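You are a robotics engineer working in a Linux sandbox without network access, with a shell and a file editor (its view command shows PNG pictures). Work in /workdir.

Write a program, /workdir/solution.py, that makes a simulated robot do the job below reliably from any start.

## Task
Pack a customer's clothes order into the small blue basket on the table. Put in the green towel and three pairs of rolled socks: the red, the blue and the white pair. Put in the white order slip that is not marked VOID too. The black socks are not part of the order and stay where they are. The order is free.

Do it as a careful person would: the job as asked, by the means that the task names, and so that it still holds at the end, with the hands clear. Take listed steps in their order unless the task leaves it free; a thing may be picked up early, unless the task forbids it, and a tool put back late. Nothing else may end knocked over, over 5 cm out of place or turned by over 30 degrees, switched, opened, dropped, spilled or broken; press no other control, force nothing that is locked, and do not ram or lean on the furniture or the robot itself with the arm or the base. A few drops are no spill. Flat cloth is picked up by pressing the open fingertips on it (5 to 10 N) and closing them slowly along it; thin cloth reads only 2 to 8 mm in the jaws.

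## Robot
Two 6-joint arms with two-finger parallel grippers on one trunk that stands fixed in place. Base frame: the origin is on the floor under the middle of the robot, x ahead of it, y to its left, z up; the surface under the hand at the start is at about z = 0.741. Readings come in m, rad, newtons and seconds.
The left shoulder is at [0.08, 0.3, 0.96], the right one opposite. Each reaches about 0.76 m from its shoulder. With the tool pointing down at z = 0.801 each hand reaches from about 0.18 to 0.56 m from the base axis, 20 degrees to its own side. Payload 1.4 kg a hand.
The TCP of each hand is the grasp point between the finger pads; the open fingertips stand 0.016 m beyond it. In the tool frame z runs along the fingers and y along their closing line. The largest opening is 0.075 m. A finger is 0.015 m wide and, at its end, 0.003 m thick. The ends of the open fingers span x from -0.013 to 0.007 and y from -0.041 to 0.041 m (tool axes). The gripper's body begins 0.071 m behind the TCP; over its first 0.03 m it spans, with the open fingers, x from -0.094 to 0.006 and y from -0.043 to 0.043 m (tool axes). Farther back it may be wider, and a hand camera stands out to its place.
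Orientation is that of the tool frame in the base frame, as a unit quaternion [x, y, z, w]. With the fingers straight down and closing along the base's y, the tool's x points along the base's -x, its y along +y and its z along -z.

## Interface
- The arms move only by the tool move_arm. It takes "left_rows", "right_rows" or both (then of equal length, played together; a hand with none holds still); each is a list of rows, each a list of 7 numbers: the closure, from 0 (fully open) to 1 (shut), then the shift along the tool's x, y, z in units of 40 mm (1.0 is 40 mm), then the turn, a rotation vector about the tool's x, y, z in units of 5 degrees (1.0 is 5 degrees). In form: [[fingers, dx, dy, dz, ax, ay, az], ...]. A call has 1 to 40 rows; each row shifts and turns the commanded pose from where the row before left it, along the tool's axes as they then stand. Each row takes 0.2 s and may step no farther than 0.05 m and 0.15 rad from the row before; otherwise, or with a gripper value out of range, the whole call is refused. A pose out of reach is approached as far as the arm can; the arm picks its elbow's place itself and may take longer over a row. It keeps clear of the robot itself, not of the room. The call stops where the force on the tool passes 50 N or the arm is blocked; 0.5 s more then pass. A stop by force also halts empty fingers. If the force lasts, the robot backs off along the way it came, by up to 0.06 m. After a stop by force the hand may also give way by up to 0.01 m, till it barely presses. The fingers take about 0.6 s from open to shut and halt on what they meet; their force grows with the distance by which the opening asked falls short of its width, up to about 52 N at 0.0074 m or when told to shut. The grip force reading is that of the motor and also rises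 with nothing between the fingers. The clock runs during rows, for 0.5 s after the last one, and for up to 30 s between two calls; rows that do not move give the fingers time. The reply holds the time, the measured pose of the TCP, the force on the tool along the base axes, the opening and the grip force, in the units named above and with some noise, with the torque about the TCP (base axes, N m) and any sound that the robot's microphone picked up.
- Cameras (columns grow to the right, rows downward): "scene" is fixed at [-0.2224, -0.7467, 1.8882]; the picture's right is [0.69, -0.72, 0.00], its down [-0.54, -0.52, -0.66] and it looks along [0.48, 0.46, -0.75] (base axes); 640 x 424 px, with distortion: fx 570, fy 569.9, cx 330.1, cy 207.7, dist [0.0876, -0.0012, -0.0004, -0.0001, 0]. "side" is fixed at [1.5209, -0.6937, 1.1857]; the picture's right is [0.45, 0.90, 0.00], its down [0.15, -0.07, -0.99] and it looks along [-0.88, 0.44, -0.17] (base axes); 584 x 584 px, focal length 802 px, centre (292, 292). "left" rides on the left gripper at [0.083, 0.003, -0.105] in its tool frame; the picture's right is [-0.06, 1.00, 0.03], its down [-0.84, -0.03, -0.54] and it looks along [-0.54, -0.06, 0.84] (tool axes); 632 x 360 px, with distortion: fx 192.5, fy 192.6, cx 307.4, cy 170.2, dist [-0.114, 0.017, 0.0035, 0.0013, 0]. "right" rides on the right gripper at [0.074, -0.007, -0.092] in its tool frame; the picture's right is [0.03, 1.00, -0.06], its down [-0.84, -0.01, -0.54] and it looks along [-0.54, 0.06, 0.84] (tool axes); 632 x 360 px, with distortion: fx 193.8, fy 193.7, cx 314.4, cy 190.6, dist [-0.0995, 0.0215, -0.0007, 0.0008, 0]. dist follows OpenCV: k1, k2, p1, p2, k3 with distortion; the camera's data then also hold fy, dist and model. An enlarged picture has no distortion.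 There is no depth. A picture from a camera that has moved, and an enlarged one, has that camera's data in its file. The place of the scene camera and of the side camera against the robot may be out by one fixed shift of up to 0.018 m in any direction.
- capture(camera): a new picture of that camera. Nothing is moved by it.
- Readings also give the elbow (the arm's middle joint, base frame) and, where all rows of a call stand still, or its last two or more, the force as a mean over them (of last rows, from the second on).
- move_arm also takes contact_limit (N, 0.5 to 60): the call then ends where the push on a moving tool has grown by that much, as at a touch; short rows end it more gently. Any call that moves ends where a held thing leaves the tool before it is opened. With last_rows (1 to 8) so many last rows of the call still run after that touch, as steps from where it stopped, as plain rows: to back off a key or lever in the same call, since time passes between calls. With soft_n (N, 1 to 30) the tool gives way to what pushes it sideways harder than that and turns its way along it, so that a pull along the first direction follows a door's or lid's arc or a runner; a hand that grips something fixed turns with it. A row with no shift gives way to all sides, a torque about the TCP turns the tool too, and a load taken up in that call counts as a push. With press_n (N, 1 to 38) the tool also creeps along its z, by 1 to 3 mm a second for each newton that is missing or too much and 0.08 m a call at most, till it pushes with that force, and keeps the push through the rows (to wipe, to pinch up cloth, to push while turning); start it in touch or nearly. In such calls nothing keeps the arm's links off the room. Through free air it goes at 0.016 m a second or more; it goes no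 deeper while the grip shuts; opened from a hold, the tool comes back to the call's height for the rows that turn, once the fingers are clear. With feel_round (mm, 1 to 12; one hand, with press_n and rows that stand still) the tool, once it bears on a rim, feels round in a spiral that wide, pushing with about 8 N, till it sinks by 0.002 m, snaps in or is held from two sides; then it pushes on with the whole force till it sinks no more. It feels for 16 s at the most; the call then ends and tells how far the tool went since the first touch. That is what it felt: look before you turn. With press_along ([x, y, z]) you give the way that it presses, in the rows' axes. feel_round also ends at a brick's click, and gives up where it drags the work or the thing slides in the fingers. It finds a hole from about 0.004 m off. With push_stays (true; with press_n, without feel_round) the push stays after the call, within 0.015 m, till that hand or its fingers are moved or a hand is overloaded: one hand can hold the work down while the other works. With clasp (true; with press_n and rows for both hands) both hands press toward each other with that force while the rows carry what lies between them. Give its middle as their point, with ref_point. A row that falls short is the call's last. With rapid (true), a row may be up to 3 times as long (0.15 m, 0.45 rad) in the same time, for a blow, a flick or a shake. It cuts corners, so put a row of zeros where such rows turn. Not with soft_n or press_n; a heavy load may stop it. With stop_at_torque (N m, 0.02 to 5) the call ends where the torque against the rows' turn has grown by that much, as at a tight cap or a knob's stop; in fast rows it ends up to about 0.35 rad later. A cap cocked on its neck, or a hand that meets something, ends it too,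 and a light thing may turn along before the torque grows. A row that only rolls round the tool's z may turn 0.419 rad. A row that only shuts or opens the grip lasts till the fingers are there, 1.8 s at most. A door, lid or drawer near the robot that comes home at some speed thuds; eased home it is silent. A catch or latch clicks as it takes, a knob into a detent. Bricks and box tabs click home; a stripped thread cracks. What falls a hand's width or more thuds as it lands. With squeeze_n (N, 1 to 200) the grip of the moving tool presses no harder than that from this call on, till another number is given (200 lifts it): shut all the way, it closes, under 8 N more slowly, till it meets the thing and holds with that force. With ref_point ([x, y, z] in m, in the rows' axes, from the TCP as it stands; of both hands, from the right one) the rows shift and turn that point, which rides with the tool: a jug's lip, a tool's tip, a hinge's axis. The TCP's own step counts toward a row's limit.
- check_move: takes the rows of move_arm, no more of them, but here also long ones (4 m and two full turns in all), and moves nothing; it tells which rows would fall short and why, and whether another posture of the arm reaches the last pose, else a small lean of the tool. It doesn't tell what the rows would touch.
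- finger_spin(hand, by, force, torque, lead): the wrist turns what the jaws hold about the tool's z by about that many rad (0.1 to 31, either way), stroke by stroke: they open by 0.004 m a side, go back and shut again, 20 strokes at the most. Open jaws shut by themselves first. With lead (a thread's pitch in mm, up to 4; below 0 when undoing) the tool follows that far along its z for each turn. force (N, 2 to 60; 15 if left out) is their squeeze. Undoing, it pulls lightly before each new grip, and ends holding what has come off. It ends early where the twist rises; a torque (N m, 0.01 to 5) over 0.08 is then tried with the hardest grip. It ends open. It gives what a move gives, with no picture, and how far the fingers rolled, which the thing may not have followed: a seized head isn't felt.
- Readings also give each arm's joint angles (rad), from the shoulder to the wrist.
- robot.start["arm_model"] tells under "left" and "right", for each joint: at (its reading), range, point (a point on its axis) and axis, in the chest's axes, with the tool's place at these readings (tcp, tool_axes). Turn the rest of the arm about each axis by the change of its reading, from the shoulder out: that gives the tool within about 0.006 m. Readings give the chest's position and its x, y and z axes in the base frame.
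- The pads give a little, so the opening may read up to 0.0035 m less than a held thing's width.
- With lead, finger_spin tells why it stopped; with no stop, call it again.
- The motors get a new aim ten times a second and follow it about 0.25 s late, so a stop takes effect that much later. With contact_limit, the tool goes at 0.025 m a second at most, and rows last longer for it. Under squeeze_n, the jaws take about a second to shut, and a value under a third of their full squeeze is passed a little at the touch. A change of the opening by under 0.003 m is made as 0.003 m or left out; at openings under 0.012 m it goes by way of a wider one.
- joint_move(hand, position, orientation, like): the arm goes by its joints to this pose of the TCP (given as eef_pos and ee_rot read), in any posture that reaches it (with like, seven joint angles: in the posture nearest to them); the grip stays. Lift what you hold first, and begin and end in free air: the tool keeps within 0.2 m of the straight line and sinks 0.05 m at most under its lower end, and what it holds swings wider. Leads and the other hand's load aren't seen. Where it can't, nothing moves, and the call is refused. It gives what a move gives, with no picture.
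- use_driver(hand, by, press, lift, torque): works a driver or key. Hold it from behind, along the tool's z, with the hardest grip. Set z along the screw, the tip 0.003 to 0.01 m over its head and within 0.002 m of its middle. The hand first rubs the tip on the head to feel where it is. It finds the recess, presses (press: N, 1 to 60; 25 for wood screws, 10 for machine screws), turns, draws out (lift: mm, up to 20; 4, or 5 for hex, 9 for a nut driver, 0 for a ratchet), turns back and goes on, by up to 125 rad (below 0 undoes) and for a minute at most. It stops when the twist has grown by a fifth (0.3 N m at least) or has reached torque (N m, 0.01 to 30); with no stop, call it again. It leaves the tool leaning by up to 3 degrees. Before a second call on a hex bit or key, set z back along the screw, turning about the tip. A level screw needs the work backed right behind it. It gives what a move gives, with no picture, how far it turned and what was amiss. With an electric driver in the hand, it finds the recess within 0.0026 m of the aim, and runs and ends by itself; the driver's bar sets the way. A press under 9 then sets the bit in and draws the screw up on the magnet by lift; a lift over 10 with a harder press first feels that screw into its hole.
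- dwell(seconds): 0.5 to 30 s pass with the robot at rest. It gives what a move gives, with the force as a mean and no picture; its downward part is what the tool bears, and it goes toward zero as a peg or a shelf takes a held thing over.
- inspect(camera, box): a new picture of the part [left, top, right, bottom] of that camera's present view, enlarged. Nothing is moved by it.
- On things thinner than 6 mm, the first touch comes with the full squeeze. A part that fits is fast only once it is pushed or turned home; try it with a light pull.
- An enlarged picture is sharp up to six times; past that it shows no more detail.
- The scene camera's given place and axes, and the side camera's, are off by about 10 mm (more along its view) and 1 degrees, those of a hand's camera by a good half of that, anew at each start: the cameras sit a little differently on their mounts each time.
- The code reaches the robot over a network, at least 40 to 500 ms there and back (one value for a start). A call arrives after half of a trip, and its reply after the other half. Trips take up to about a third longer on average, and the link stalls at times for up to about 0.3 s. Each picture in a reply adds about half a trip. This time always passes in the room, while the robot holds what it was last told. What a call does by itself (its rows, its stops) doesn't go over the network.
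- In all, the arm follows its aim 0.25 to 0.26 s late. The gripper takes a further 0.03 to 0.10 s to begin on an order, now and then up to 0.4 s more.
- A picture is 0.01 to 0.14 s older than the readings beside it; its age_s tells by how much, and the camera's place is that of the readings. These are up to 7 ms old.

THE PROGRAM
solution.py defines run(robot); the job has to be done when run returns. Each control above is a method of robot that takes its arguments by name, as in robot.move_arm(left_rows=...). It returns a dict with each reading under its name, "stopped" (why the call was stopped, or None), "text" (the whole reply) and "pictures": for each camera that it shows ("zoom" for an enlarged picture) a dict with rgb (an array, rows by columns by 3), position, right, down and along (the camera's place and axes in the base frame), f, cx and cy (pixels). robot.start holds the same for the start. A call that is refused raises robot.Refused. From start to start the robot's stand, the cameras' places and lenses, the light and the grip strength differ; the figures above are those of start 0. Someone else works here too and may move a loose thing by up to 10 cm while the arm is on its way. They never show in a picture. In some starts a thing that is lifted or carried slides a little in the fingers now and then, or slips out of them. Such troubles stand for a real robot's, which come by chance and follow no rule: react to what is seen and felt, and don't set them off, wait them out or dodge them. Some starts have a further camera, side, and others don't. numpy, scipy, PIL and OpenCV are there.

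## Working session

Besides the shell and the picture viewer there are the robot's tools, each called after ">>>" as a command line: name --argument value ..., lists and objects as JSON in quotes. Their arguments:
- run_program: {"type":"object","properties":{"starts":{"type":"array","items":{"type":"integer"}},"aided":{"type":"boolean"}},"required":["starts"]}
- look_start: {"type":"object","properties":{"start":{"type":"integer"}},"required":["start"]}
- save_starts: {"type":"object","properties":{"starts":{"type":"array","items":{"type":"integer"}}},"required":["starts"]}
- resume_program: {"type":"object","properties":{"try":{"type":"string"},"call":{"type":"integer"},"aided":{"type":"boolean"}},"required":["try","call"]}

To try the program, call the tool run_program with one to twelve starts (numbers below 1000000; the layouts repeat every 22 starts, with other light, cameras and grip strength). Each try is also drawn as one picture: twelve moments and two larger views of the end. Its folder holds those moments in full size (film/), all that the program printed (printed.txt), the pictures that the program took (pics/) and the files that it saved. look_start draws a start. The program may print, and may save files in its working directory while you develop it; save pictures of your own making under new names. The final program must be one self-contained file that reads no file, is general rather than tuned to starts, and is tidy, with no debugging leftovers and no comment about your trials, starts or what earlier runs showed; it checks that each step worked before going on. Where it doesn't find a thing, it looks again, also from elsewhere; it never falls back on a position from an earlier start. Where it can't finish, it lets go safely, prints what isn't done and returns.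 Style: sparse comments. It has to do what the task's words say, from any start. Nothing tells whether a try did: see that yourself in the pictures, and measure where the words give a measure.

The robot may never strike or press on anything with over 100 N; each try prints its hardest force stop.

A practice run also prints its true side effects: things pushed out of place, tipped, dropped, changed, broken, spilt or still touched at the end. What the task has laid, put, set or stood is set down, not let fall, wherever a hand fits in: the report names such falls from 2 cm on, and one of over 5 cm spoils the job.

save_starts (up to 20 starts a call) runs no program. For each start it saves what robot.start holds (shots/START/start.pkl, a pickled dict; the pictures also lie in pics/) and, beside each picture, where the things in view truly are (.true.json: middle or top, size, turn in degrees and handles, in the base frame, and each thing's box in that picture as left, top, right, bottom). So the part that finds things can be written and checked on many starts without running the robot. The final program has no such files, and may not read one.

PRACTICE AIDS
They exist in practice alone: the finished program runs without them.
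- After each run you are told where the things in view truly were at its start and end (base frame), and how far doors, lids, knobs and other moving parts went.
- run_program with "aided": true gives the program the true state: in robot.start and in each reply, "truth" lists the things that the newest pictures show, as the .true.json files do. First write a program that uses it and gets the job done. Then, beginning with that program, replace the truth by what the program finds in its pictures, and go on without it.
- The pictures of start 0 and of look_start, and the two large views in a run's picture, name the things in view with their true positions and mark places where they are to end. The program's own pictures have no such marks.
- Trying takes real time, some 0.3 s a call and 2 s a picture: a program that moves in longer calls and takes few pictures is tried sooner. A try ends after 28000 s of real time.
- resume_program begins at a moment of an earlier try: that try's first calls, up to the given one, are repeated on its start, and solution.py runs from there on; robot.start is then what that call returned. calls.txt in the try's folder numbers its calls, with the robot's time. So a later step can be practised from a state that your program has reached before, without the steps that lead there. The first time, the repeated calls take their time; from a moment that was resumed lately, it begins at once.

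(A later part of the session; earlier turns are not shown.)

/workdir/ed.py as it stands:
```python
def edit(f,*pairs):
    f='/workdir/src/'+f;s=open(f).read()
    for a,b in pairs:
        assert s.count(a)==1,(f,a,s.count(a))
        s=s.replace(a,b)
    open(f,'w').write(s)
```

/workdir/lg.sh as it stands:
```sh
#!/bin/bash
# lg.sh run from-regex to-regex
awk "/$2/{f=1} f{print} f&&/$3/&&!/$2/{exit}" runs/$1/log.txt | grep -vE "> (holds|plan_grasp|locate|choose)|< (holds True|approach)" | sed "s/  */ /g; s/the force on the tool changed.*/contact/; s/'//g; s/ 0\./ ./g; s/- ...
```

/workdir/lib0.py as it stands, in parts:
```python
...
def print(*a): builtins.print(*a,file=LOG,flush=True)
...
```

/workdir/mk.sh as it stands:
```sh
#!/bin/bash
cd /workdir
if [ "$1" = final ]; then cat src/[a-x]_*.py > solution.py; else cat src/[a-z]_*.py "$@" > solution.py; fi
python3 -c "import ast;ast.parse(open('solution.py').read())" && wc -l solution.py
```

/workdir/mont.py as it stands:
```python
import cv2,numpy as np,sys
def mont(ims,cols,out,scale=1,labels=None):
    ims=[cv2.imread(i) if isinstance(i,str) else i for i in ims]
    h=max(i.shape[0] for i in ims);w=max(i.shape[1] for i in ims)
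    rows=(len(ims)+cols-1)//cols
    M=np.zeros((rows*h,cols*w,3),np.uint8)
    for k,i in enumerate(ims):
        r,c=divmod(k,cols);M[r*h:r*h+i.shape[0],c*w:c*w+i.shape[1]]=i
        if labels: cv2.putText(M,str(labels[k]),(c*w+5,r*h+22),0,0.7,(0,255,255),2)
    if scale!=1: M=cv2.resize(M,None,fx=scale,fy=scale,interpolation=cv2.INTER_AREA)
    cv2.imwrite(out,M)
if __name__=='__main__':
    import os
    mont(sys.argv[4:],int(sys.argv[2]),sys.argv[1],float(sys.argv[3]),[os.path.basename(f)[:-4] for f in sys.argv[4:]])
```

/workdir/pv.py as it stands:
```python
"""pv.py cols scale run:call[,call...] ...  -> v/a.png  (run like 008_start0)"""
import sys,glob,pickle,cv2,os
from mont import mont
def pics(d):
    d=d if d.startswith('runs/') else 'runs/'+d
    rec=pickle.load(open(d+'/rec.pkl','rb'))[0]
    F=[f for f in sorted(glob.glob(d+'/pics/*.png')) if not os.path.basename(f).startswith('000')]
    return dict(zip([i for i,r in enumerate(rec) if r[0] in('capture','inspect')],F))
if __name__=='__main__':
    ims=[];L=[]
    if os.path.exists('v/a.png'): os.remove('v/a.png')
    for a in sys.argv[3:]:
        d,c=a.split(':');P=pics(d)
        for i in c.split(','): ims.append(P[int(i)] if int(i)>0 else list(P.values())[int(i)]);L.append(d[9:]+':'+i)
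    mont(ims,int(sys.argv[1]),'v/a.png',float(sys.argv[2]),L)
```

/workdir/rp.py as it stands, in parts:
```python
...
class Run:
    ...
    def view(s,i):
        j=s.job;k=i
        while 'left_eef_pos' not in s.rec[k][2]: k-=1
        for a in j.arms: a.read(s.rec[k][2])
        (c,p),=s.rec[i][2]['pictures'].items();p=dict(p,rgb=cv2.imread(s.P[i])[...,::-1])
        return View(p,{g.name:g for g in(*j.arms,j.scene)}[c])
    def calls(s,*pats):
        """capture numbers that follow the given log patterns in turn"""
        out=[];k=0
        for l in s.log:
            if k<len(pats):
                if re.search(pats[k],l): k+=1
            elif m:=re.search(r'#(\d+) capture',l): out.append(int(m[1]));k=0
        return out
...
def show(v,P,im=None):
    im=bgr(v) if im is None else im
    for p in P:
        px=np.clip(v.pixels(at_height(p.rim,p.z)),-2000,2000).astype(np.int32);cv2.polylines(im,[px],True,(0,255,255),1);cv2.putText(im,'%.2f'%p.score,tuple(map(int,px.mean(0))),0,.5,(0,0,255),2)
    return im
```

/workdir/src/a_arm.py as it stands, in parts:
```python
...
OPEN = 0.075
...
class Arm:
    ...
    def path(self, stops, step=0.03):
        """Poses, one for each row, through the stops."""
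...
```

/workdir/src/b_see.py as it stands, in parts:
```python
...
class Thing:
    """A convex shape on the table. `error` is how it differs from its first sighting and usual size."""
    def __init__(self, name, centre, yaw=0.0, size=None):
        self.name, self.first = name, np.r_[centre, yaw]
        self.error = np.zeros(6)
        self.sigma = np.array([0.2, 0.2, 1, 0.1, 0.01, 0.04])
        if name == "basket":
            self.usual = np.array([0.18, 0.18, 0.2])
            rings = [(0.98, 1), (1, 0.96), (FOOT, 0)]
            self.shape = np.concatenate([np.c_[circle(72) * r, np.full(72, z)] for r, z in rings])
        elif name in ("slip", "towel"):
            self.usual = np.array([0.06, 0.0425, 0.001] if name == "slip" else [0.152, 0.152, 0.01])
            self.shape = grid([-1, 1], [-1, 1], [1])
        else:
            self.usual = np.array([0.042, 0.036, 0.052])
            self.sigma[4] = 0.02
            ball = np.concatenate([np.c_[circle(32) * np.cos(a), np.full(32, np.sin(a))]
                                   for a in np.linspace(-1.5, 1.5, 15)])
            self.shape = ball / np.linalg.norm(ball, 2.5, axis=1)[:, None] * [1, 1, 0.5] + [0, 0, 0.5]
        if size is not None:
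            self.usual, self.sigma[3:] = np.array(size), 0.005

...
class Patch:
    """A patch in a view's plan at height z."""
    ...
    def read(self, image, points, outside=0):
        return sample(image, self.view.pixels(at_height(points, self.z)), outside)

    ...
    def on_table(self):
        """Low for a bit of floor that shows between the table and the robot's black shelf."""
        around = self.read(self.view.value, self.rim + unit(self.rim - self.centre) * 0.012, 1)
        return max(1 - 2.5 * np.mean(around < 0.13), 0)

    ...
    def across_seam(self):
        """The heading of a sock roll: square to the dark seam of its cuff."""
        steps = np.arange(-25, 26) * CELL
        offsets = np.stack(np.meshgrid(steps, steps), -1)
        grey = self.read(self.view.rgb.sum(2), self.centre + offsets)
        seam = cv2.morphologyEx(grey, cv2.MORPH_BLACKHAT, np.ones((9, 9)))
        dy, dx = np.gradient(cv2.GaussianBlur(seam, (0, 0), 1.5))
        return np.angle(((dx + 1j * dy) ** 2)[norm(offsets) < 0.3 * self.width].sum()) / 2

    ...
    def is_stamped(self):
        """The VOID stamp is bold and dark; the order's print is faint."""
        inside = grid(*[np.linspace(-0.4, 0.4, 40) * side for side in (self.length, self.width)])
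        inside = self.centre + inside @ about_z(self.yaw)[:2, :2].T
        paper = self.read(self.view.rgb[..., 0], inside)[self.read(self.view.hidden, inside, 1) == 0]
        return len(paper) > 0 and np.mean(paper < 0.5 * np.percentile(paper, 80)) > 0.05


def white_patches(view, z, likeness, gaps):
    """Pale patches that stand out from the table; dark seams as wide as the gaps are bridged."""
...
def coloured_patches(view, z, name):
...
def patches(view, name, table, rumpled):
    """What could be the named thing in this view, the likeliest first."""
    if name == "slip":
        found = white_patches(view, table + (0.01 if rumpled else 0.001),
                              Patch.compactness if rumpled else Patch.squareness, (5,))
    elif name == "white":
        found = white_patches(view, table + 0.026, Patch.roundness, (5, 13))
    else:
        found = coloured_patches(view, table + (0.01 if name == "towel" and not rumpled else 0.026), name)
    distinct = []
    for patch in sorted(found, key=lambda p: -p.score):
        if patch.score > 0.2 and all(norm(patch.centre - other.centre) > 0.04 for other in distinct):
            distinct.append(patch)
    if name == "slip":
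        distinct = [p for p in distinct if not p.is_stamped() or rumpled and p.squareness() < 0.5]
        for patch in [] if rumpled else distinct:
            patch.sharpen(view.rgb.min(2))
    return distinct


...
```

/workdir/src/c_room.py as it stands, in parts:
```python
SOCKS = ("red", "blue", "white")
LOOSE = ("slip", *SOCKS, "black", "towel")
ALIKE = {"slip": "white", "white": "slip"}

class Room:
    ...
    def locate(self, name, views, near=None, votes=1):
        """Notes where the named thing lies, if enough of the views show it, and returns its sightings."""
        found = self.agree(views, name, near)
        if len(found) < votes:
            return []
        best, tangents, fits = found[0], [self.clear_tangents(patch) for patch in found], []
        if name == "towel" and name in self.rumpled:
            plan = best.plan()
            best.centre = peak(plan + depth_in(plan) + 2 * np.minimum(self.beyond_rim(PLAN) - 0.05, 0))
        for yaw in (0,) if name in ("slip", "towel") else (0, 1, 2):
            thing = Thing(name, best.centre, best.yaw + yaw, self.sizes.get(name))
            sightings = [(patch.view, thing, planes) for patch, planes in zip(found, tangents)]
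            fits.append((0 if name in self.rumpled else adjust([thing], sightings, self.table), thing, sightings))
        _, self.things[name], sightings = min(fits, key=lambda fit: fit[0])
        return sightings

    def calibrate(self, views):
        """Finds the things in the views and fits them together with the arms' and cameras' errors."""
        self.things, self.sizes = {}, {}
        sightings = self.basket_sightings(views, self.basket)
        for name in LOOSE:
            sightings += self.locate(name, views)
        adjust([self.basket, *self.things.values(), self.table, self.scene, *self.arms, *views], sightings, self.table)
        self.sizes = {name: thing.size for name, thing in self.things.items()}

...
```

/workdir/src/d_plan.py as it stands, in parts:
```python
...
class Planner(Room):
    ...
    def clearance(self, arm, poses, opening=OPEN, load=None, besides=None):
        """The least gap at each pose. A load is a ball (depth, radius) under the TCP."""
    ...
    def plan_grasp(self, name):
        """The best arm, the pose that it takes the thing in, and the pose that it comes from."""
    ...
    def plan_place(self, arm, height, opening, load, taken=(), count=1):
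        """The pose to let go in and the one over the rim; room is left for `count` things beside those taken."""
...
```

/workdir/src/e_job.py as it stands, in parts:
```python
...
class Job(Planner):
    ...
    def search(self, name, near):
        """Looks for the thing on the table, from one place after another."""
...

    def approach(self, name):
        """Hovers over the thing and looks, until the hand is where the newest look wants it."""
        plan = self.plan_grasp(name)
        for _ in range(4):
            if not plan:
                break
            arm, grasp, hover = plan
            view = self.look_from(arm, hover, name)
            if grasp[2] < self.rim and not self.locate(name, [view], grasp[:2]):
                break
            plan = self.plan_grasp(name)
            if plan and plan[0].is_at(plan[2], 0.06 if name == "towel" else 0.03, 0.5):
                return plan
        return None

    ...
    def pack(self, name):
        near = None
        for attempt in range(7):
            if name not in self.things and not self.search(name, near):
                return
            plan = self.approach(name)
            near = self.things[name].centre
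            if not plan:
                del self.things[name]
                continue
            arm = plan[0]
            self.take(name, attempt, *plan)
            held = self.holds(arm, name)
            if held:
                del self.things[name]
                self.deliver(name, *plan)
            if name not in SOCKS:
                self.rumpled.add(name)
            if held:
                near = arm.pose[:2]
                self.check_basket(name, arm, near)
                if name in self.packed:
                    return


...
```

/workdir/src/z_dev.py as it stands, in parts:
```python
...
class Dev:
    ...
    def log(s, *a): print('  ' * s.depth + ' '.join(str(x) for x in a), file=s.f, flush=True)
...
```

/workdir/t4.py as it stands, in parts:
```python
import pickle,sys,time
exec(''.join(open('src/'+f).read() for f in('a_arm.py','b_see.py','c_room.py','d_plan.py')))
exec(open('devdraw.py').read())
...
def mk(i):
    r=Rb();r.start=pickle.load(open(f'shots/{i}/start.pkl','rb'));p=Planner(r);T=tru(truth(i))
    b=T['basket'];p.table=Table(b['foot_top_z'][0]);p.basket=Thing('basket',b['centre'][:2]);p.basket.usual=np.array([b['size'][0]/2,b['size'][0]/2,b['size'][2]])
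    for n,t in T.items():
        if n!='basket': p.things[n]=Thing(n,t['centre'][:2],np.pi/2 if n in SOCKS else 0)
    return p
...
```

```bash
cd /workdir && python3 - <<'EOF'
from ed import edit
edit('b_see.py',('''        grey = self.read(self.view.rgb.sum(2), self.centre + offsets)
        seam = cv2.morphologyEx(grey, cv2.MORPH_BLACKHAT, np.ones((9, 9)))
''','''        seam = morph_grey(self.read(self.view.value, self.centre + offsets))
'''.replace("morph_grey(self.read(self.view.value, self.centre + offsets))","cv2.morphologyEx(self.read(self.view.value, self.centre + offsets), cv2.MORPH_BLACKHAT, np.ones((9, 9)))")),("0.3 * self.width].sum","0.38 * self.width].sum"),
("            self.sigma[4] = 0.02\n","            self.sigma[[2, 4]] = 0.03 if name == \"white\" else 1, 0.02\n"))
edit('c_room.py',('''        for yaw in (0,) if name in ("slip", "towel") else (0, 1, 2):
            thing = Thing(name, best.centre, best.yaw + yaw, self.sizes.get(name))
''','''        elif name == "white":
            best.yaw = best.across_seam()
        for yaw in (0, 1, 2) if name in ("red", "blue", "black") else (0,):
            thing = Thing(name, best.centre, best.yaw + yaw, self.sizes.get(name))
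'''),
('''        for name in LOOSE:
''','''        for name in ("slip", "red", "blue", "black", "towel"):
'''),
('''        self.sizes = {name''','''        self.locate("white", views)
        self.sizes = {name'''),
('''LOOSE = ("slip", *SOCKS, "black", "towel")\n''',''))
edit('e_job.py',('''    def approach(self, name):''','''    def approach(self, name, just_seen):'''),
('''grasp[:2]):
                break''','''grasp[:2]) and not just_seen:
                break'''),
('''            if name not in self.things and not self.search(name, near):
                return
            plan = self.approach(name)''','''            lost = name not in self.things
            if lost and not self.search(name, near):
                return
            plan = self.approach(name, just_seen=lost)'''))
EOF
./mk.sh; python3 - <<'EOF'
s=open('/workdir/t4.py').read().split("if __name__")[0]
s+='''if __name__=='__main__':
  for i in map(int,sys.argv[1:]):
    p=mk(i);t=time.time();print(i,end='')
    for n in('slip',*SOCKS,'towel'):
        a,g,h=p.plan_grasp(n);print(' ',n,a.name[0],g[3:],end='')
    print(' t%.1f'%(time.time()-t));taken=[]
    for k in (3,2,1):
        P,E=p.plan_place(p.arms[0],p.table.z+.033,OPEN,(.005,.04),taken,k);taken.append(P[:2]-p.basket.centre);print('  ',(1000*(P[:3]-np.r_[p.basket.centre,p.table.z])).round(),P[3:],'%.3f'%p.clearance(p.arms[0],p.arms[0].path([E,P])).min(),end='')
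    for l in ((.17,.08),(.28,.08)):
        P,E=p.plan_place(p.arms[1],p.table.z+.11,.05,l);print('  T',(1000*(P[:2]-p.basket.centre)).round(),P[3:],'%.2f'%(E[2]-p.rim),end='')
    print()
'''
open('/workdir/t4.py','w').write(s)
EOF
python3 t4.py 0 2 5 10 13 15 | sed 's/  */ /g'
```

```text
1130 solution.py
0 slip r [-0. 0. 0.22] red r [-0. 0. -1.19] blue r [-0.14 0.33 -1.16] white r [-0. 0. -0.79] towel l [-0. 0. -0.01] t0.6
 [65. 0. 40.] [ 0.28 -0.25 1.8 ] 0.034 [-42. 24. 35.] [ 0. 0.25 -1.2 ] 0.035 [ 0. -65. 34.] [-0.14 -0.25 1.2 ] 0.028 T [0. 0.] [ 0.14 0. -1.8 ] 0.30 T [0. 0.] [ 0.14 0. -1.8 ] 0.41
2 slip r [-0. 0. 0.03] red r [ 0.03 0.12 -1.83] blue r [0.12 0.47 1.31] white r [-0. 0. 1.34] towel l [-0. 0. -0.04] t0.7
 [56. 32. 45.] [0.42 0. 1.8 ] 0.024 [ 24. -42. 35.] [ 0.14 -0.25 1.8 ] 0.027 [-42. 24. 35.] [ 0.14 0.25 -1.8 ] 0.024 T [0. 0.] [0. 0. 0.] 0.30 T [0. 0.] [0. 0. 0.] 0.41
5 slip r [0.12 0. 0.03] red r [ 0.12 0.01 -1.49] blue r [-0.12 0.47 -1.3 ] white r [-0. 0. -1.15] towel l [0.12 0. 0.04] t0.6
 [32. 56. 40.] [ 0.28 0.25 -1.8 ] 0.021 [ 24. -42. 35.] [ 0.14 -0.25 1.8 ] 0.028 [-42. 24. 35.] [ 0. 0.25 -1.2 ] 0.022 T [0. 0.] [ 0.28 0. -1.8 ] 0.30 T [0. 0.] [ 0.28 0. -1.8 ] 0.41
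10 slip r [0.12 0.02 0.17] red r [-0. 0. -1.27] blue r [-0.2 0.44 -1.13] white r [-0. 0. -0.96] towel l [ 0.12 -0.01 -0.07] t0.6
 [ 42. -24. 40.] [ 0.28 -0.25 1.8 ] 0.030 [-24. 42. 34.] [ 0. 0.25 -1.8 ] 0.022 [-33. -56. 34.] [-0.14 -0.25 1.2 ] 0.013 T [0. 0.] [0.42 0.25 1.8 ] 0.30 T [0. 0.] [0.42 0.25 1.8 ] 0.41
13 slip r [0.24 0.03 0.12] red r [ 0.12 0.03 -1.29] blue r [-0.18 0.45 -1.18] white r [-0. 0. -1.01] towel l [0.12 0.02 0.14] t0.5
 [ 42. -24. 35.] [ 0.14 -0.25 1.8 ] 0.034 [-24. 42. 34.] [ 0. 0.25 -1.8 ] 0.031 [-33. -56. 34.] [-0.14 -0.25 1.2 ] 0.020 T [0. 0.] [0.42 0. 1.8 ] 0.30 T [0. 0.] [0.42 0. 1.8 ] 0.41
15 slip r [-0. 0. 0.03] red r [-0. 0. -1.61] blue r [-0.05 0.36 -1.42] white r [-0. 0. -1.1] towel l [-0. 0. 0.01] t0.6
 [56. 32. 40.] [0.28 0. 1.8 ] 0.032 [-56. 32. 34.] [ 0. 0.25 -1.8 ] 0.036 [ 0. -48. 35.] [ 0. -0.25 1.2 ] 0.033 T [0. 0.] [ 0.14 0. -1.2 ] 0.30 T [0. 0.] [ 0.14 0. -1.2 ] 0.41
```

>>> run_program --starts '[100,101,102,103,104,105,106,107]' --aided true

```text
start 100: the program ran to its end; ended at 334 s after 112 calls; force stops 0; side effects: none; picture: runs/010_start100/film.png
truly, at the start (base frame, m): order slip middle [0.48, -0.515, 0.743], its own corners [[0.54, -0.567, 0.742], [0.548, -0.476, 0.742], [0.421, -0.464, 0.742], [0.412, -0.554, 0.742]], 100% lying open; small basket middle [0.45, -0.065, 0.85], turned 88.0 degrees; green towel middle [0.455, 0.32, 0.748], its own corners [[0.295, 0.164, 0.745], [0.304, 0.485, 0.745], [0.304, 0.485, 0.752], [0.295, 0.164, 0.752]], 53% lying open; rolled socks middle [0.292, -0.34, 0.769]; rolled socks middle [0.442, -0.344, 0.769]; rolled socks middle [0.289, -0.468, 0.769]; rolled socks middle [0.327, -0.641, 0.769]
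truly, at the end (base frame, m): order slip middle [0.384, -0.119, 0.762], its own corners [[0.372, -0.047, 0.754], [0.321, -0.115, 0.748], [0.395, -0.177, 0.8], [0.451, -0.132, 0.776]], 68% lying open; small basket middle [0.45, -0.065, 0.85], turned 88.0 degrees; green towel middle [0.442, -0.059, 0.82], its own corners [[0.465, -0.041, 0.764], [0.479, -0.016, 0.793], [0.474, 0.001, 0.797], [0.426, -0.07, 0.798]], 13% lying open; rolled socks middle [0.445, 0.013, 0.774]; rolled socks middle [0.501, -0.069, 0.774]; rolled socks middle [0.406, -0.091, 0.776]; rolled socks middle [0.327, -0.641, 0.769]
The order is packed.

start 101: the program ran to its end; ended at 339 s after 110 calls; force stops 0; side effects: none; picture: runs/010_start101/film.png
truly, at the start (base frame, m): order slip middle [0.542, -0.498, 0.644], its own corners [[0.594, -0.543, 0.644], [0.602, -0.465, 0.644], [0.491, -0.453, 0.644], [0.483, -0.531, 0.644]], 100% lying open; small basket middle [0.52, -0.106, 0.738], turned 88.0 degrees; green towel middle [0.529, 0.229, 0.648], its own corners [[0.388, 0.094, 0.646], [0.399, 0.373, 0.646], [0.399, 0.373, 0.652], [0.389, 0.094, 0.652]], 53% lying open; rolled socks middle [0.381, -0.344, 0.666]; rolled socks middle [0.511, -0.349, 0.666]; rolled socks middle [0.377, -0.455, 0.666]
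truly, at the end (base frame, m): order slip middle [0.527, -0.119, 0.653], its own corners [[0.498, -0.061, 0.648], [0.468, -0.114, 0.664], [0.545, -0.181, 0.649], [0.592, -0.12, 0.648]], 85% lying open; small basket middle [0.52, -0.106, 0.738], turned 88.0 degrees; green towel middle [0.525, -0.112, 0.701], its own corners [[0.554, -0.066, 0.697], [0.578, -0.085, 0.676], [0.634, -0.108, 0.65], [0.54, -0.052, 0.696]], 20% lying open; rolled socks middle [0.593, -0.134, 0.671]; rolled socks middle [0.514, -0.058, 0.671]; rolled socks middle [0.484, -0.164, 0.671]; rolled socks middle [0.408, -0.606, 0.666]
truly, parts that move: tape holder's roller turns from -3600 (shut) to 3600 (open) degrees: -3600 at the start, -3600 to -3600 on the way, -3600 at the end
The order is packed.

start 102: the program ran to its end; ended at 319 s after 112 calls; force stops 0; side effects: none; picture: runs/010_start102/film.png
truly, at the start (base frame, m): order slip middle [0.475, -0.416, 0.688], its own corners [[0.527, -0.465, 0.688], [0.538, -0.383, 0.688], [0.423, -0.367, 0.688], [0.411, -0.449, 0.688]], 100% lying open; small basket middle [0.464, -0.006, 0.786], turned 86.0 degrees; green towel middle [0.483, 0.343, 0.693], its own corners [[0.332, 0.207, 0.691], [0.352, 0.498, 0.691], [0.352, 0.498, 0.696], [0.332, 0.207, 0.696]], 53% lying open; rolled socks middle [0.311, -0.25, 0.712]; rolled socks middle [0.447, -0.259, 0.712]; rolled socks middle [0.303, -0.367, 0.712]; rolled socks middle [0.331, -0.524, 0.712]; folded pyjama trousers middle [0.808, -0.255, 0.789]; clear plastic bag middle [0.832, -0.262, 0.776]; striped scarf middle [0.825, -0.238, 0.828], its own corners [[0.669, -0.231, 0.803], [0.757, -0.098, 0.793], [0.756, -0.097, 0.809], [0.665, -0.23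, 0.824]], 26% lying open; folded joggers middle [0.816, -0.253, 0.76]; folded jumper middle [0.812, -0.265, 0.733]; folded vest middle [0.835, -0.256, 0.814]
truly, at the end (base frame, m): order slip middle [0.462, 0.008, 0.698], its own corners [[0.44, 0.07, 0.701], [0.4, 0.032, 0.7], [0.469, -0.061, 0.695], [0.528, -0.004, 0.693]], 85% lying open; small basket middle [0.464, -0.004, 0.786], turned 86.0 degrees; green towel middle [0.45, -0.018, 0.756], its own corners [[0.427, 0.02, 0.74], [0.424, -0.009, 0.743], [0.479, -0.006, 0.701], [0.415, 0.013, 0.74]], 14% lying open; rolled socks middle [0.471, 0.082, 0.717]; rolled socks middle [0.519, -0.014, 0.717]; rolled socks middle [0.413, -0.006, 0.716]; rolled socks middle [0.331, -0.524, 0.712]
The order is packed.

start 103: the program ran to its end; ended at 340 s after 116 calls; force stops 0; side effects: none; picture: runs/010_start103/film.png
truly, at the start (base frame, m): order slip middle [0.487, -0.431, 0.761], its own corners [[0.545, -0.485, 0.761], [0.557, -0.394, 0.761], [0.429, -0.376, 0.761], [0.417, -0.467, 0.761]], 100% lying open; small basket middle [0.474, 0.024, 0.868], turned 86.0 degrees; green towel middle [0.496, 0.411, 0.767], its own corners [[0.328, 0.26, 0.764], [0.35, 0.583, 0.764], [0.35, 0.583, 0.77], [0.329, 0.26, 0.77]], 53% lying open; rolled socks middle [0.305, -0.247, 0.788]; rolled socks middle [0.456, -0.257, 0.788]; rolled socks middle [0.296, -0.376, 0.788]; rolled socks middle [0.328, -0.551, 0.788]
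truly, at the end (base frame, m): order slip middle [0.437, 0.018, 0.768], its own corners [[0.447, 0.096, 0.766], [0.37, 0.047, 0.766], [0.434, -0.055, 0.772], [0.492, -0.025, 0.766]], 87% lying open; small basket middle [0.474, 0.024, 0.868], turned 86.0 degrees; green towel middle [0.48, 0.035, 0.826], its own corners [[0.463, 0.088, 0.769], [0.465, 0.073, 0.769], [0.498, 0.089, 0.781], [0.443, 0.079, 0.771]], 14% lying open; rolled socks middle [0.546, 0.058, 0.792]; rolled socks middle [0.397, 0.055, 0.794]; rolled socks middle [0.476, -0.032, 0.793]; rolled socks middle [0.328, -0.551, 0.788]
The order is packed.

start 104: the program ran to its end; ended at 371 s after 128 calls; force stops 0; side effects: none; picture: runs/010_start104/film.png
truly, at the start (base frame, m): order slip middle [0.546, -0.347, 0.67], its own corners [[0.605, -0.386, 0.67], [0.603, -0.305, 0.67], [0.488, -0.307, 0.67], [0.489, -0.389, 0.67]], 100% lying open; small basket middle [0.472, 0.053, 0.77], turned 95.0 degrees; green towel middle [0.437, 0.397, 0.675], its own corners [[0.311, 0.241, 0.673], [0.285, 0.529, 0.673], [0.285, 0.529, 0.678], [0.311, 0.241, 0.678]], 53% lying open; rolled socks middle [0.36, -0.21, 0.694]; rolled socks middle [0.495, -0.198, 0.694]; rolled socks middle [0.371, -0.325, 0.694]; rolled socks middle [0.423, -0.475, 0.694]
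truly, at the end (base frame, m): order slip middle [0.485, 0.022, 0.682], its own corners [[0.428, 0.057, 0.676], [0.445, -0.015, 0.698], [0.528, -0.021, 0.693], [0.542, 0.052, 0.675]], 76% lying open; small basket middle [0.472, 0.053, 0.77], turned 95.0 degrees; green towel middle [0.468, 0.029, 0.732], its own corners [[0.425, 0.028, 0.687], [0.435, 0.058, 0.724], [0.435, 0.057, 0.729], [0.434, 0.016, 0.698]], 16% lying open; rolled socks middle [0.515, 0.112, 0.699]; rolled socks middle [0.527, 0.03, 0.702]; rolled socks middle [0.436, 0.077, 0.698]; rolled socks middle [0.423, -0.475, 0.694]
The order is packed.

start 105: the program ran to its end; ended at 319 s after 111 calls; force stops 0; side effects: none; picture: runs/010_start105/film.png
truly, at the start (base frame, m): order slip middle [0.485, -0.455, 0.665], its own corners [[0.538, -0.499, 0.664], [0.544, -0.419, 0.664], [0.431, -0.412, 0.664], [0.425, -0.492, 0.664]], 100% lying open; small basket middle [0.445, -0.059, 0.764], turned 90.0 degrees; green towel middle [0.44, 0.282, 0.669], its own corners [[0.303, 0.139, 0.667], [0.302, 0.423, 0.667], [0.302, 0.423, 0.673], [0.303, 0.139, 0.673]], 53% lying open; rolled socks middle [0.314, -0.306, 0.688]; rolled socks middle [0.446, -0.305, 0.688]; rolled socks middle [0.314, -0.419, 0.688]; rolled socks middle [0.353, -0.57, 0.688]; folded pyjama trousers middle [0.796, -0.276, 0.762]; striped scarf middle [0.812, -0.258, 0.8], its own corners [[0.66, -0.262, 0.776], [0.736, -0.128, 0.766], [0.735, -0.126, 0.781], [0.656, -0.262, 0.796]], 26% lying open; clear plastic bag middle [0.821, -0.28, 0.749]; folded joggers middle [0.804, -0.273, 0.734]; folded vest middle [0.823, -0.275, 0.786]; folded jumper middle [0.801, -0.285, 0.708]
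truly, at the end (base frame, m): order slip middle [0.411, -0.06, 0.673], its own corners [[0.454, -0.011, 0.671], [0.375, -0.006, 0.67], [0.37, -0.112, 0.673], [0.448, -0.111, 0.669]], 91% lying open; small basket middle [0.445, -0.059, 0.764], turned 90.0 degrees; green towel middle [0.447, -0.057, 0.718], its own corners [[0.409, -0.087, 0.686], [0.415, -0.067, 0.679], [0.4, -0.055, 0.673], [0.406, -0.174, 0.675]], 20% lying open; rolled socks middle [0.532, -0.068, 0.692]; rolled socks middle [0.429, -0.011, 0.695]; rolled socks middle [0.446, -0.114, 0.692]; rolled socks middle [0.353, -0.57, 0.688]
The order is packed.

start 106: the program ran to its end; ended at 328 s after 111 calls; force stops 0; side effects: none; picture: runs/010_start106/film.png
truly, at the start (base frame, m): order slip middle [0.489, -0.431, 0.66], its own corners [[0.545, -0.474, 0.66], [0.548, -0.393, 0.66], [0.434, -0.388, 0.66], [0.43, -0.469, 0.66]], 100% lying open; small basket middle [0.441, -0.032, 0.759], turned 91.0 degrees; green towel middle [0.428, 0.311, 0.665], its own corners [[0.293, 0.164, 0.663], [0.286, 0.45, 0.663], [0.286, 0.45, 0.668], [0.294, 0.164, 0.668]], 53% lying open; rolled socks middle [0.314, -0.284, 0.683]; rolled socks middle [0.448, -0.281, 0.683]; rolled socks middle [0.317, -0.399, 0.683]; rolled socks middle [0.359, -0.55, 0.683]; folded pyjama trousers middle [0.799, -0.244, 0.759]; striped scarf middle [0.815, -0.225, 0.797], its own corners [[0.662, -0.233, 0.772], [0.735, -0.095, 0.763], [0.735, -0.094, 0.778], [0.658, -0.232, 0.793]], 26% lying open; clear plastic bag middle [0.825, -0.249, 0.749]; folded joggers middle [0.808, -0.241, 0.731]; folded vest middle [0.826, -0.243, 0.783]; folded jumper middle [0.805, -0.253, 0.704]
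truly, at the end (base frame, m): order slip middle [0.433, -0.039, 0.668], its own corners [[0.419, 0.024, 0.67], [0.374, -0.014, 0.665], [0.438, -0.107, 0.665], [0.497, -0.054, 0.666]], 87% lying open; small basket middle [0.441, -0.032, 0.759], turned 91.0 degrees; green towel middle [0.438, -0.03, 0.712], its own corners [[0.42, 0.012, 0.693], [0.489, 0.026, 0.708], [0.48, 0.047, 0.699], [0.415, -0.029, 0.668]], 18% lying open; rolled socks middle [0.53, -0.04, 0.688]; rolled socks middle [0.458, 0.02, 0.688]; rolled socks middle [0.441, -0.092, 0.689]; rolled socks middle [0.359, -0.55, 0.683]
The order is packed.

start 107: the program ran to its end; ended at 370 s after 123 calls; force stops 0; side effects: none; picture: runs/010_start107/film.png
truly, at the start (base frame, m): order slip middle [0.555, -0.449, 0.652], its own corners [[0.611, -0.489, 0.651], [0.611, -0.41, 0.651], [0.499, -0.409, 0.651], [0.498, -0.489, 0.651]], 100% lying open; small basket middle [0.492, -0.059, 0.748], turned 94.0 degrees; green towel middle [0.466, 0.276, 0.656], its own corners [[0.34, 0.128, 0.654], [0.321, 0.408, 0.654], [0.322, 0.408, 0.659], [0.34, 0.128, 0.659]], 53% lying open; rolled socks middle [0.377, -0.312, 0.674]; rolled socks middle [0.508, -0.303, 0.674]; rolled socks middle [0.384, -0.424, 0.674]
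truly, at the end (base frame, m): order slip middle [0.459, -0.059, 0.664], its own corners [[0.42, -0.015, 0.693], [0.405, -0.082, 0.657], [0.49, -0.11, 0.656], [0.512, -0.036, 0.656]], 74% lying open; small basket middle [0.495, -0.06, 0.748], turned 94.0 degrees; green towel middle [0.486, -0.059, 0.71], its own corners [[0.549, -0.052, 0.697], [0.555, -0.041, 0.695], [0.574, -0.038, 0.697], [0.542, -0.027, 0.659]], 15% lying open; rolled socks middle [0.579, -0.068, 0.679]; rolled socks middle [0.501, -0.017, 0.679]; rolled socks middle [0.498, -0.114, 0.68]; rolled socks middle [0.431, -0.571, 0.674]
truly, parts that move: tape holder's roller turns from -3600 (shut) to 3600 (open) degrees: -3600 at the start, -3600 to -3600 on the way, -3600 at the end
The order is packed.
```

```bash
cd /workdir; cat > ev.py <<'EOF'
"""notable events of runs"""
import sys,re
for d in sys.argv[1:]:
    s=d[5:].replace('start','')+':';nb=0
    for l in open(d+'/log.txt'):
        l=re.sub(' +',' ',l.strip());n=(re.match(r'#\d+',l) or [''])[0]
        if l.startswith('> pack'): s+=' ['+l.split()[2]+']'
        elif l.startswith('> take'): s+=' take'
        elif l.startswith('> search'): s+=' SEARCH'
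        elif l.startswith('> locate') and '[' in s: s+='.'
        elif 'STOP' in l:
            if 'force on the tool changed' in l: s+=' c'
            else: s+=' '+n+' STOP('+l.split('hand):')[1].split(';')[0][:40]+')'
        elif 'TRUE basket' in l:
            nb+=1;s+=' BASKET'+l[11:33] if nb>1 else ''
        elif re.search('REFUSED|Traceback|out of reach|holds False|basket_moved True|draped True|travel False|DROP',l): s+=' '+n+' '+re.search('REFUSED.*|Traceback|out of reach|holds False|basket_moved True|draped True|travel False|DROP.*',l)[0].upper()[:80]
        if re.search('thud|sound',l): s+=' THUD'
    print(s)
EOF
python3 ev.py runs/010_*; ./lg.sh 010_start104 "pack slip" "> deliver"
```

```text
010_100: [slip]. take #25 STOP( the held thing left the tool) [red]. take [blue]. take [white]. take [towel]. take c
010_101: [slip]. take #25 STOP( the held thing left the tool) [red]. take [blue]. take [white]. take [towel]. take c
010_102: [slip]. take c [red]. take [blue]. take [white]. take [towel]. take #95 STOP( the held thing left the tool) c c
010_103: [slip]. take #25 STOP( the held thing left the tool) c c [red]. take c [blue]. take [white]. take c [towel]. take c c
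010_104: [slip]. SEARCH.. take c [red]. take c c [blue]. SEARCH.. take [white]. take c [towel]. take #112 STOP( the held thing left the tool) c
010_105: [slip]. take [red]. take [blue]. take [white]. take [towel]. take #95 STOP( the held thing left the tool) c
010_106: [slip]. take [red]. take [blue]. take [white]. take [towel]. take #95 STOP( the held thing left the tool) c
010_107: [slip]. take  HOLDS FALSE. take [red]. take [blue]. take BASKET [ 0.495 -0.06 0.748]  [white]. take [towel]. take #105 STOP( the held thing left the tool) #107 STOP( the held thing left the tool) c
> pack slip
 > approach slip
 < plan_grasp [right [ .545 -.347 .683 .119 .012 .103] [ .539 -.347 .783 .119 .013 .104]] .0s
 > travel right [ .539 -.347 .783 .119 .013 .104]
 #19 t52 r n11 [ .54 -.345 .125 .126 .013 .118] w .0749 g .1 F [-.8, .1, .4] 
 #20 capture {camera: right}
 < locate [] .2s
 > search slip [ .545 -.347]
 > travel right [ .422 -.326 .936 . . 1.2 ]
 #21 t56 r n11 [ .424 -.325 .264 .006 .005 1.187] w .0749 g .1 F [9.5, -1.1, .9] 
 #22 capture {camera: right}
 > travel right [ .29 -.42 1.03 . . .55]
 #23 t60 r n11 [ .291 -.421 .363 .083 -.002 .593] w .0749 g .1 F [1.5, -.1, -1.3] 
 #24 capture {camera: right}
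 #25 capture {camera: scene}
 < locate (array([ .544, -.346]), 3.16, e0.3, 3) .5s
 < search True .8s
 > approach slip
 < plan_grasp [right [ .544 -.346 .683 .119 .013 .106] [ .538 -.346 .783 .119 .013 .108]] .0s
 > travel right [ .538 -.346 .783 .119 .013 .108]
 #26 t65 r n12 [ .542 -.354 .129 .14 .009 .123] w .0749 g .0 F [-12.9, 1.2, .9] 
 #27 capture {camera: right}
 < locate [] .1s
 < plan_grasp [right [ .544 -.346 .683 .119 .013 .106] [ .538 -.346 .783 .119 .013 .108]] .0s
 > take slip 1 right [ .544 -.346 .683 .119 .013 .106] [ .538 -.346 .783 .119 .013 .108]
 #28 t66 r n1 [ .54 -.345 .118 .124 .014 .106] w .0749 g .1 F [-13.7, .1, 1.2] 
 > pinch right [ .544 -.346 .683 .119 .013 .106] .04 9
 #29 t69 r n8 [ .541 -.345 .046 .116 .013 .106] w .0402 g .0 F [-2.3, -.2, 2.7] 
 #30 t70 r n2 [ .542 -.345 .029 .108 .013 .111] w .0402 g .0 F [-8.6, .5, 2.6] 
 #31 t71 r n2 [ .549 -.347 .026 .134 .011 .113] w .0402 g .1 F [-7.6, .0, 5.9] 
 TRUE slip [ .553 -.347 .67 ] {lies_open: 1.0, top_z: .671}
 #32 t74 r n8 {squeeze_n: 200, press_n: 9} [ .552 -.347 .025 .14 .012 .113] w .0402 g .1 F [-6.6, -.2, 11.1] 
 TRUE slip [ .556 -.348 .67 ] {lies_open: 1.0, top_z: .671}
 #33 t85 r n16 {press_n: 9} [ .567 -.348 .025 .192 .011 .112] w .0016 g 59.8 F [-7.1, .1, 12.3] 
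 TRUE slip [ .573 -.348 .676] {lies_open: .68, top_z: .688}
 #34 t87 r n5 [ .556 -.347 .027 .154 .014 .118] w .0016 g 59.9 F [-3.2, -.4, 2.5] 
 TRUE slip [ .561 -.346 .676] {lies_open: .68, top_z: .689}
 #35 t89 r n7 [ .53 -.345 .107 .078 .012 .11 ] w .0016 g 59.6 F [-7.5, 1.6, -1.1] 
 TRUE slip [ .533 -.343 .754] {lies_open: .67, top_z: .773}
 > deliver slip right [ .544 -.346 .683 .119 .013 .106] [ .538 -.346 .783 .119 .013 .108]
```

```bash
cd /workdir && cat > t8.py <<'EOF'
from rp import *
r=Run('010_start104');j=r.job;ims=[]
v=r.view(20);P=sorted(white_patches(v,j.table.z+.001,Patch.squareness,(5,)),key=lambda p:-p.score)[:1]
for p in P: print(p.centre,p.score,p.length,p.width,p.fill,p.is_stamped(),p.on_table(),p.shown)
ims.append(show(v,P));ims.append(cv2.imread(r.P[20]))
i=r.calls('pack blue')[0];v=r.view(i);P=list(coloured_patches(v,j.table.z+.026,'blue'))
for p in P: print(p.centre,p.score,p.length,p.width,p.fill,p.solidity,p.shown)
ims.append(show(v,P));ims.append(cv2.imread(r.P[i]))
mont(ims,2,'v/a.png')
EOF
python3 t8.py; ./lg.sh 010_start107 "pack slip" "> deliver" | tail -28;  ./lg.sh 010_start107 "pinch left" "> deliver" 150
```

```text
[ 0.557 -0.349] 0.08288171822393094 0.102 0.086 0.9270405836753308 False 1.0 0.81783086
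[ 0.494 -0.201] 0.9143028222384304 0.08186292266845703 0.06995558929443359 0.8001021173878495 0.9736506587335316 1.0
 #26 t70 r n5 [ .565 -.453 .022 .258 .071 .285] w .0 g 44.2 F [5.1, -1.0, -.9] 
 TRUE slip [ .562 -.463 .652] {lies_open: 1.0, top_z: .653}
 #27 t72 r n7 [ .539 -.447 .109 .192 .069 .293] w .0 g 44.2 F [-1.5, .6, -2.0] 
 TRUE slip [ .557 -.461 .653] {lies_open: 1.0, top_z: .654}
 < holds False .0s
 > approach slip
 < plan_grasp [right [ .556 -.451 .665 .231 .067 .279] [ .545 -.451 .764 .23 .069 .286]] .0s
 > travel right [ .545 -.451 .764 .23 .069 .286]
 #28 t74 r n1 [ .545 -.453 .118 .232 .067 .293] w .0747 g .1 F [4.5, -1.0, -.6] 
 #29 capture {camera: right}
 < locate (array([ .555, -.463]), .03, e2.6, 1) .1s
 < plan_grasp [right [ .555 -.463 .665 .239 .021 .087] [ .543 -.46 .764 .239 .022 .089]] .0s
 > take slip 1 right [ .555 -.463 .665 .239 .021 .087] [ .543 -.46 .764 .239 .022 .089]
 #30 t76 r n3 [ .544 -.46 .118 .245 .025 .103] w .0747 g .0 F [4.9, -2.5, -.2] 
 > pinch right [ .555 -.463 .665 .239 .021 .087] .04 9
 #31 t79 r n8 [ .556 -.465 .053 .241 .023 .091] w .0398 g .1 F [-9.1, 2.6, 2.1] 
 #32 t80 r n3 [ .558 -.465 .035 .255 .023 .09 ] w .0398 g .1 F [.3, .9, 1.5] 
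 #33 t82 r n3 [ .558 -.464 .021 .249 .022 .09 ] w .0398 g .1 F [-5.7, 2.3, 6.0] 
 TRUE slip [ .561 -.463 .652] {lies_open: 1.0, top_z: .653}
 #34 t84 r n8 {squeeze_n: 200, press_n: 9} [ .565 -.467 .02 .27 .022 .09 ] w .0398 g .6 F [-6.2, 1.6, 9.6] 
 TRUE slip [ .569 -.465 .652] {lies_open: 1.0, top_z: .653}
 #35 t89 r n14 {press_n: 9} [ .58 -.471 .019 .316 .026 .092] w .0015 g 57.1 F [-6.6, 2.0, 13.1] 
 TRUE slip [ .584 -.469 .658] {lies_open: .68, top_z: .679}
 #36 t91 r n5 [ .57 -.467 .021 .288 .026 .091] w .0015 g 57.4 F [-.9, .1, 1.9] 
 TRUE slip [ .573 -.465 .658] {lies_open: .67, top_z: .68}
 #37 t93 r n7 [ .532 -.457 .102 .174 .019 .097] w .0015 g 57.3 F [1.5, -.8, -.2] 
 TRUE slip [ .534 -.453 .735] {lies_open: .68, top_z: .765}
 > deliver slip right [ .555 -.463 .665 .239 .021 .087] [ .543 -.46 .764 .239 .022 .089]
 > pinch left [ .464 .273 .674 -. . -.099] .075 8
 #101 t298 l n8 [ .467 .272 .056 .01 .001 -.112] w .075 g .0 F [-3.0, 1.5, 1.8] 
 #102 t300 l n2 [ .462 .272 .039 -.005 .003 -.101] w .075 g .0 F [-6.8, 2.2, 3.6] 
 #103 t301 l n2 [ .462 .273 .025 -.017 .001 -.102] w .075 g .0 F [-6.1, .7, 4.6] 
 #104 t304 l n8 {squeeze_n: 200, press_n: 8} [ .462 .273 .022 -.025 .001 -.101] w .075 g .1 F [-4.3, .2, 10.7] 
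 #105 t310 l n30 {press_n: 8} [ .466 .274 .027 -.031 .005 -.105] w .0232 g 1.0 F [1.4, -.6, 1.6] STOP stopped in row 20 (left hand): the held thing le
 TRUE towel [.469 .275 .657] {lies_open: .43, top_z: .686}
 #106 t313 l n8 {squeeze_n: 200, press_n: 8} [ .467 .274 .023 -.037 .007 -.105] w .0232 g .2 F [-4.6, .4, 9.4] 
 #107 t315 l n8 {press_n: 8} [ .469 .275 .027 -.045 .011 -.104] w .0118 g 8.4 F [2.5, -.1, .8] STOP stopped in row 4 (left hand): the held thing left 
 #108 t317 l n8 {squeeze_n: 200, press_n: 8} [ .471 .275 .024 -.047 .013 -.104] w .0118 g 8.4 F [-4.8, .7, 8.4] 
 #109 t320 l n4 {press_n: 8} [ .471 .276 .023 -.051 .015 -.105] w .0085 g 57.3 F [-4.6, .5, 9.9] 
 #110 t322 l n5 [ .468 .276 .033 -.041 .015 -.109] w .0085 g 56.6 F [3.7, -.3, -3.0] 
 TRUE towel [.471 .276 .659] {lies_open: .39, top_z: .693}
 #111 t324 l n7 [ .465 .274 .124 -.002 . -.116] w .0085 g 56.9 F [8.3, -.6, -3.1] 
 TRUE towel [.469 .274 .702] {lies_open: .18, top_z: .785}
 > deliver towel left [ .464 .273 .674 -. . -.099] [ .464 .273 .774 -. . -.099]
```

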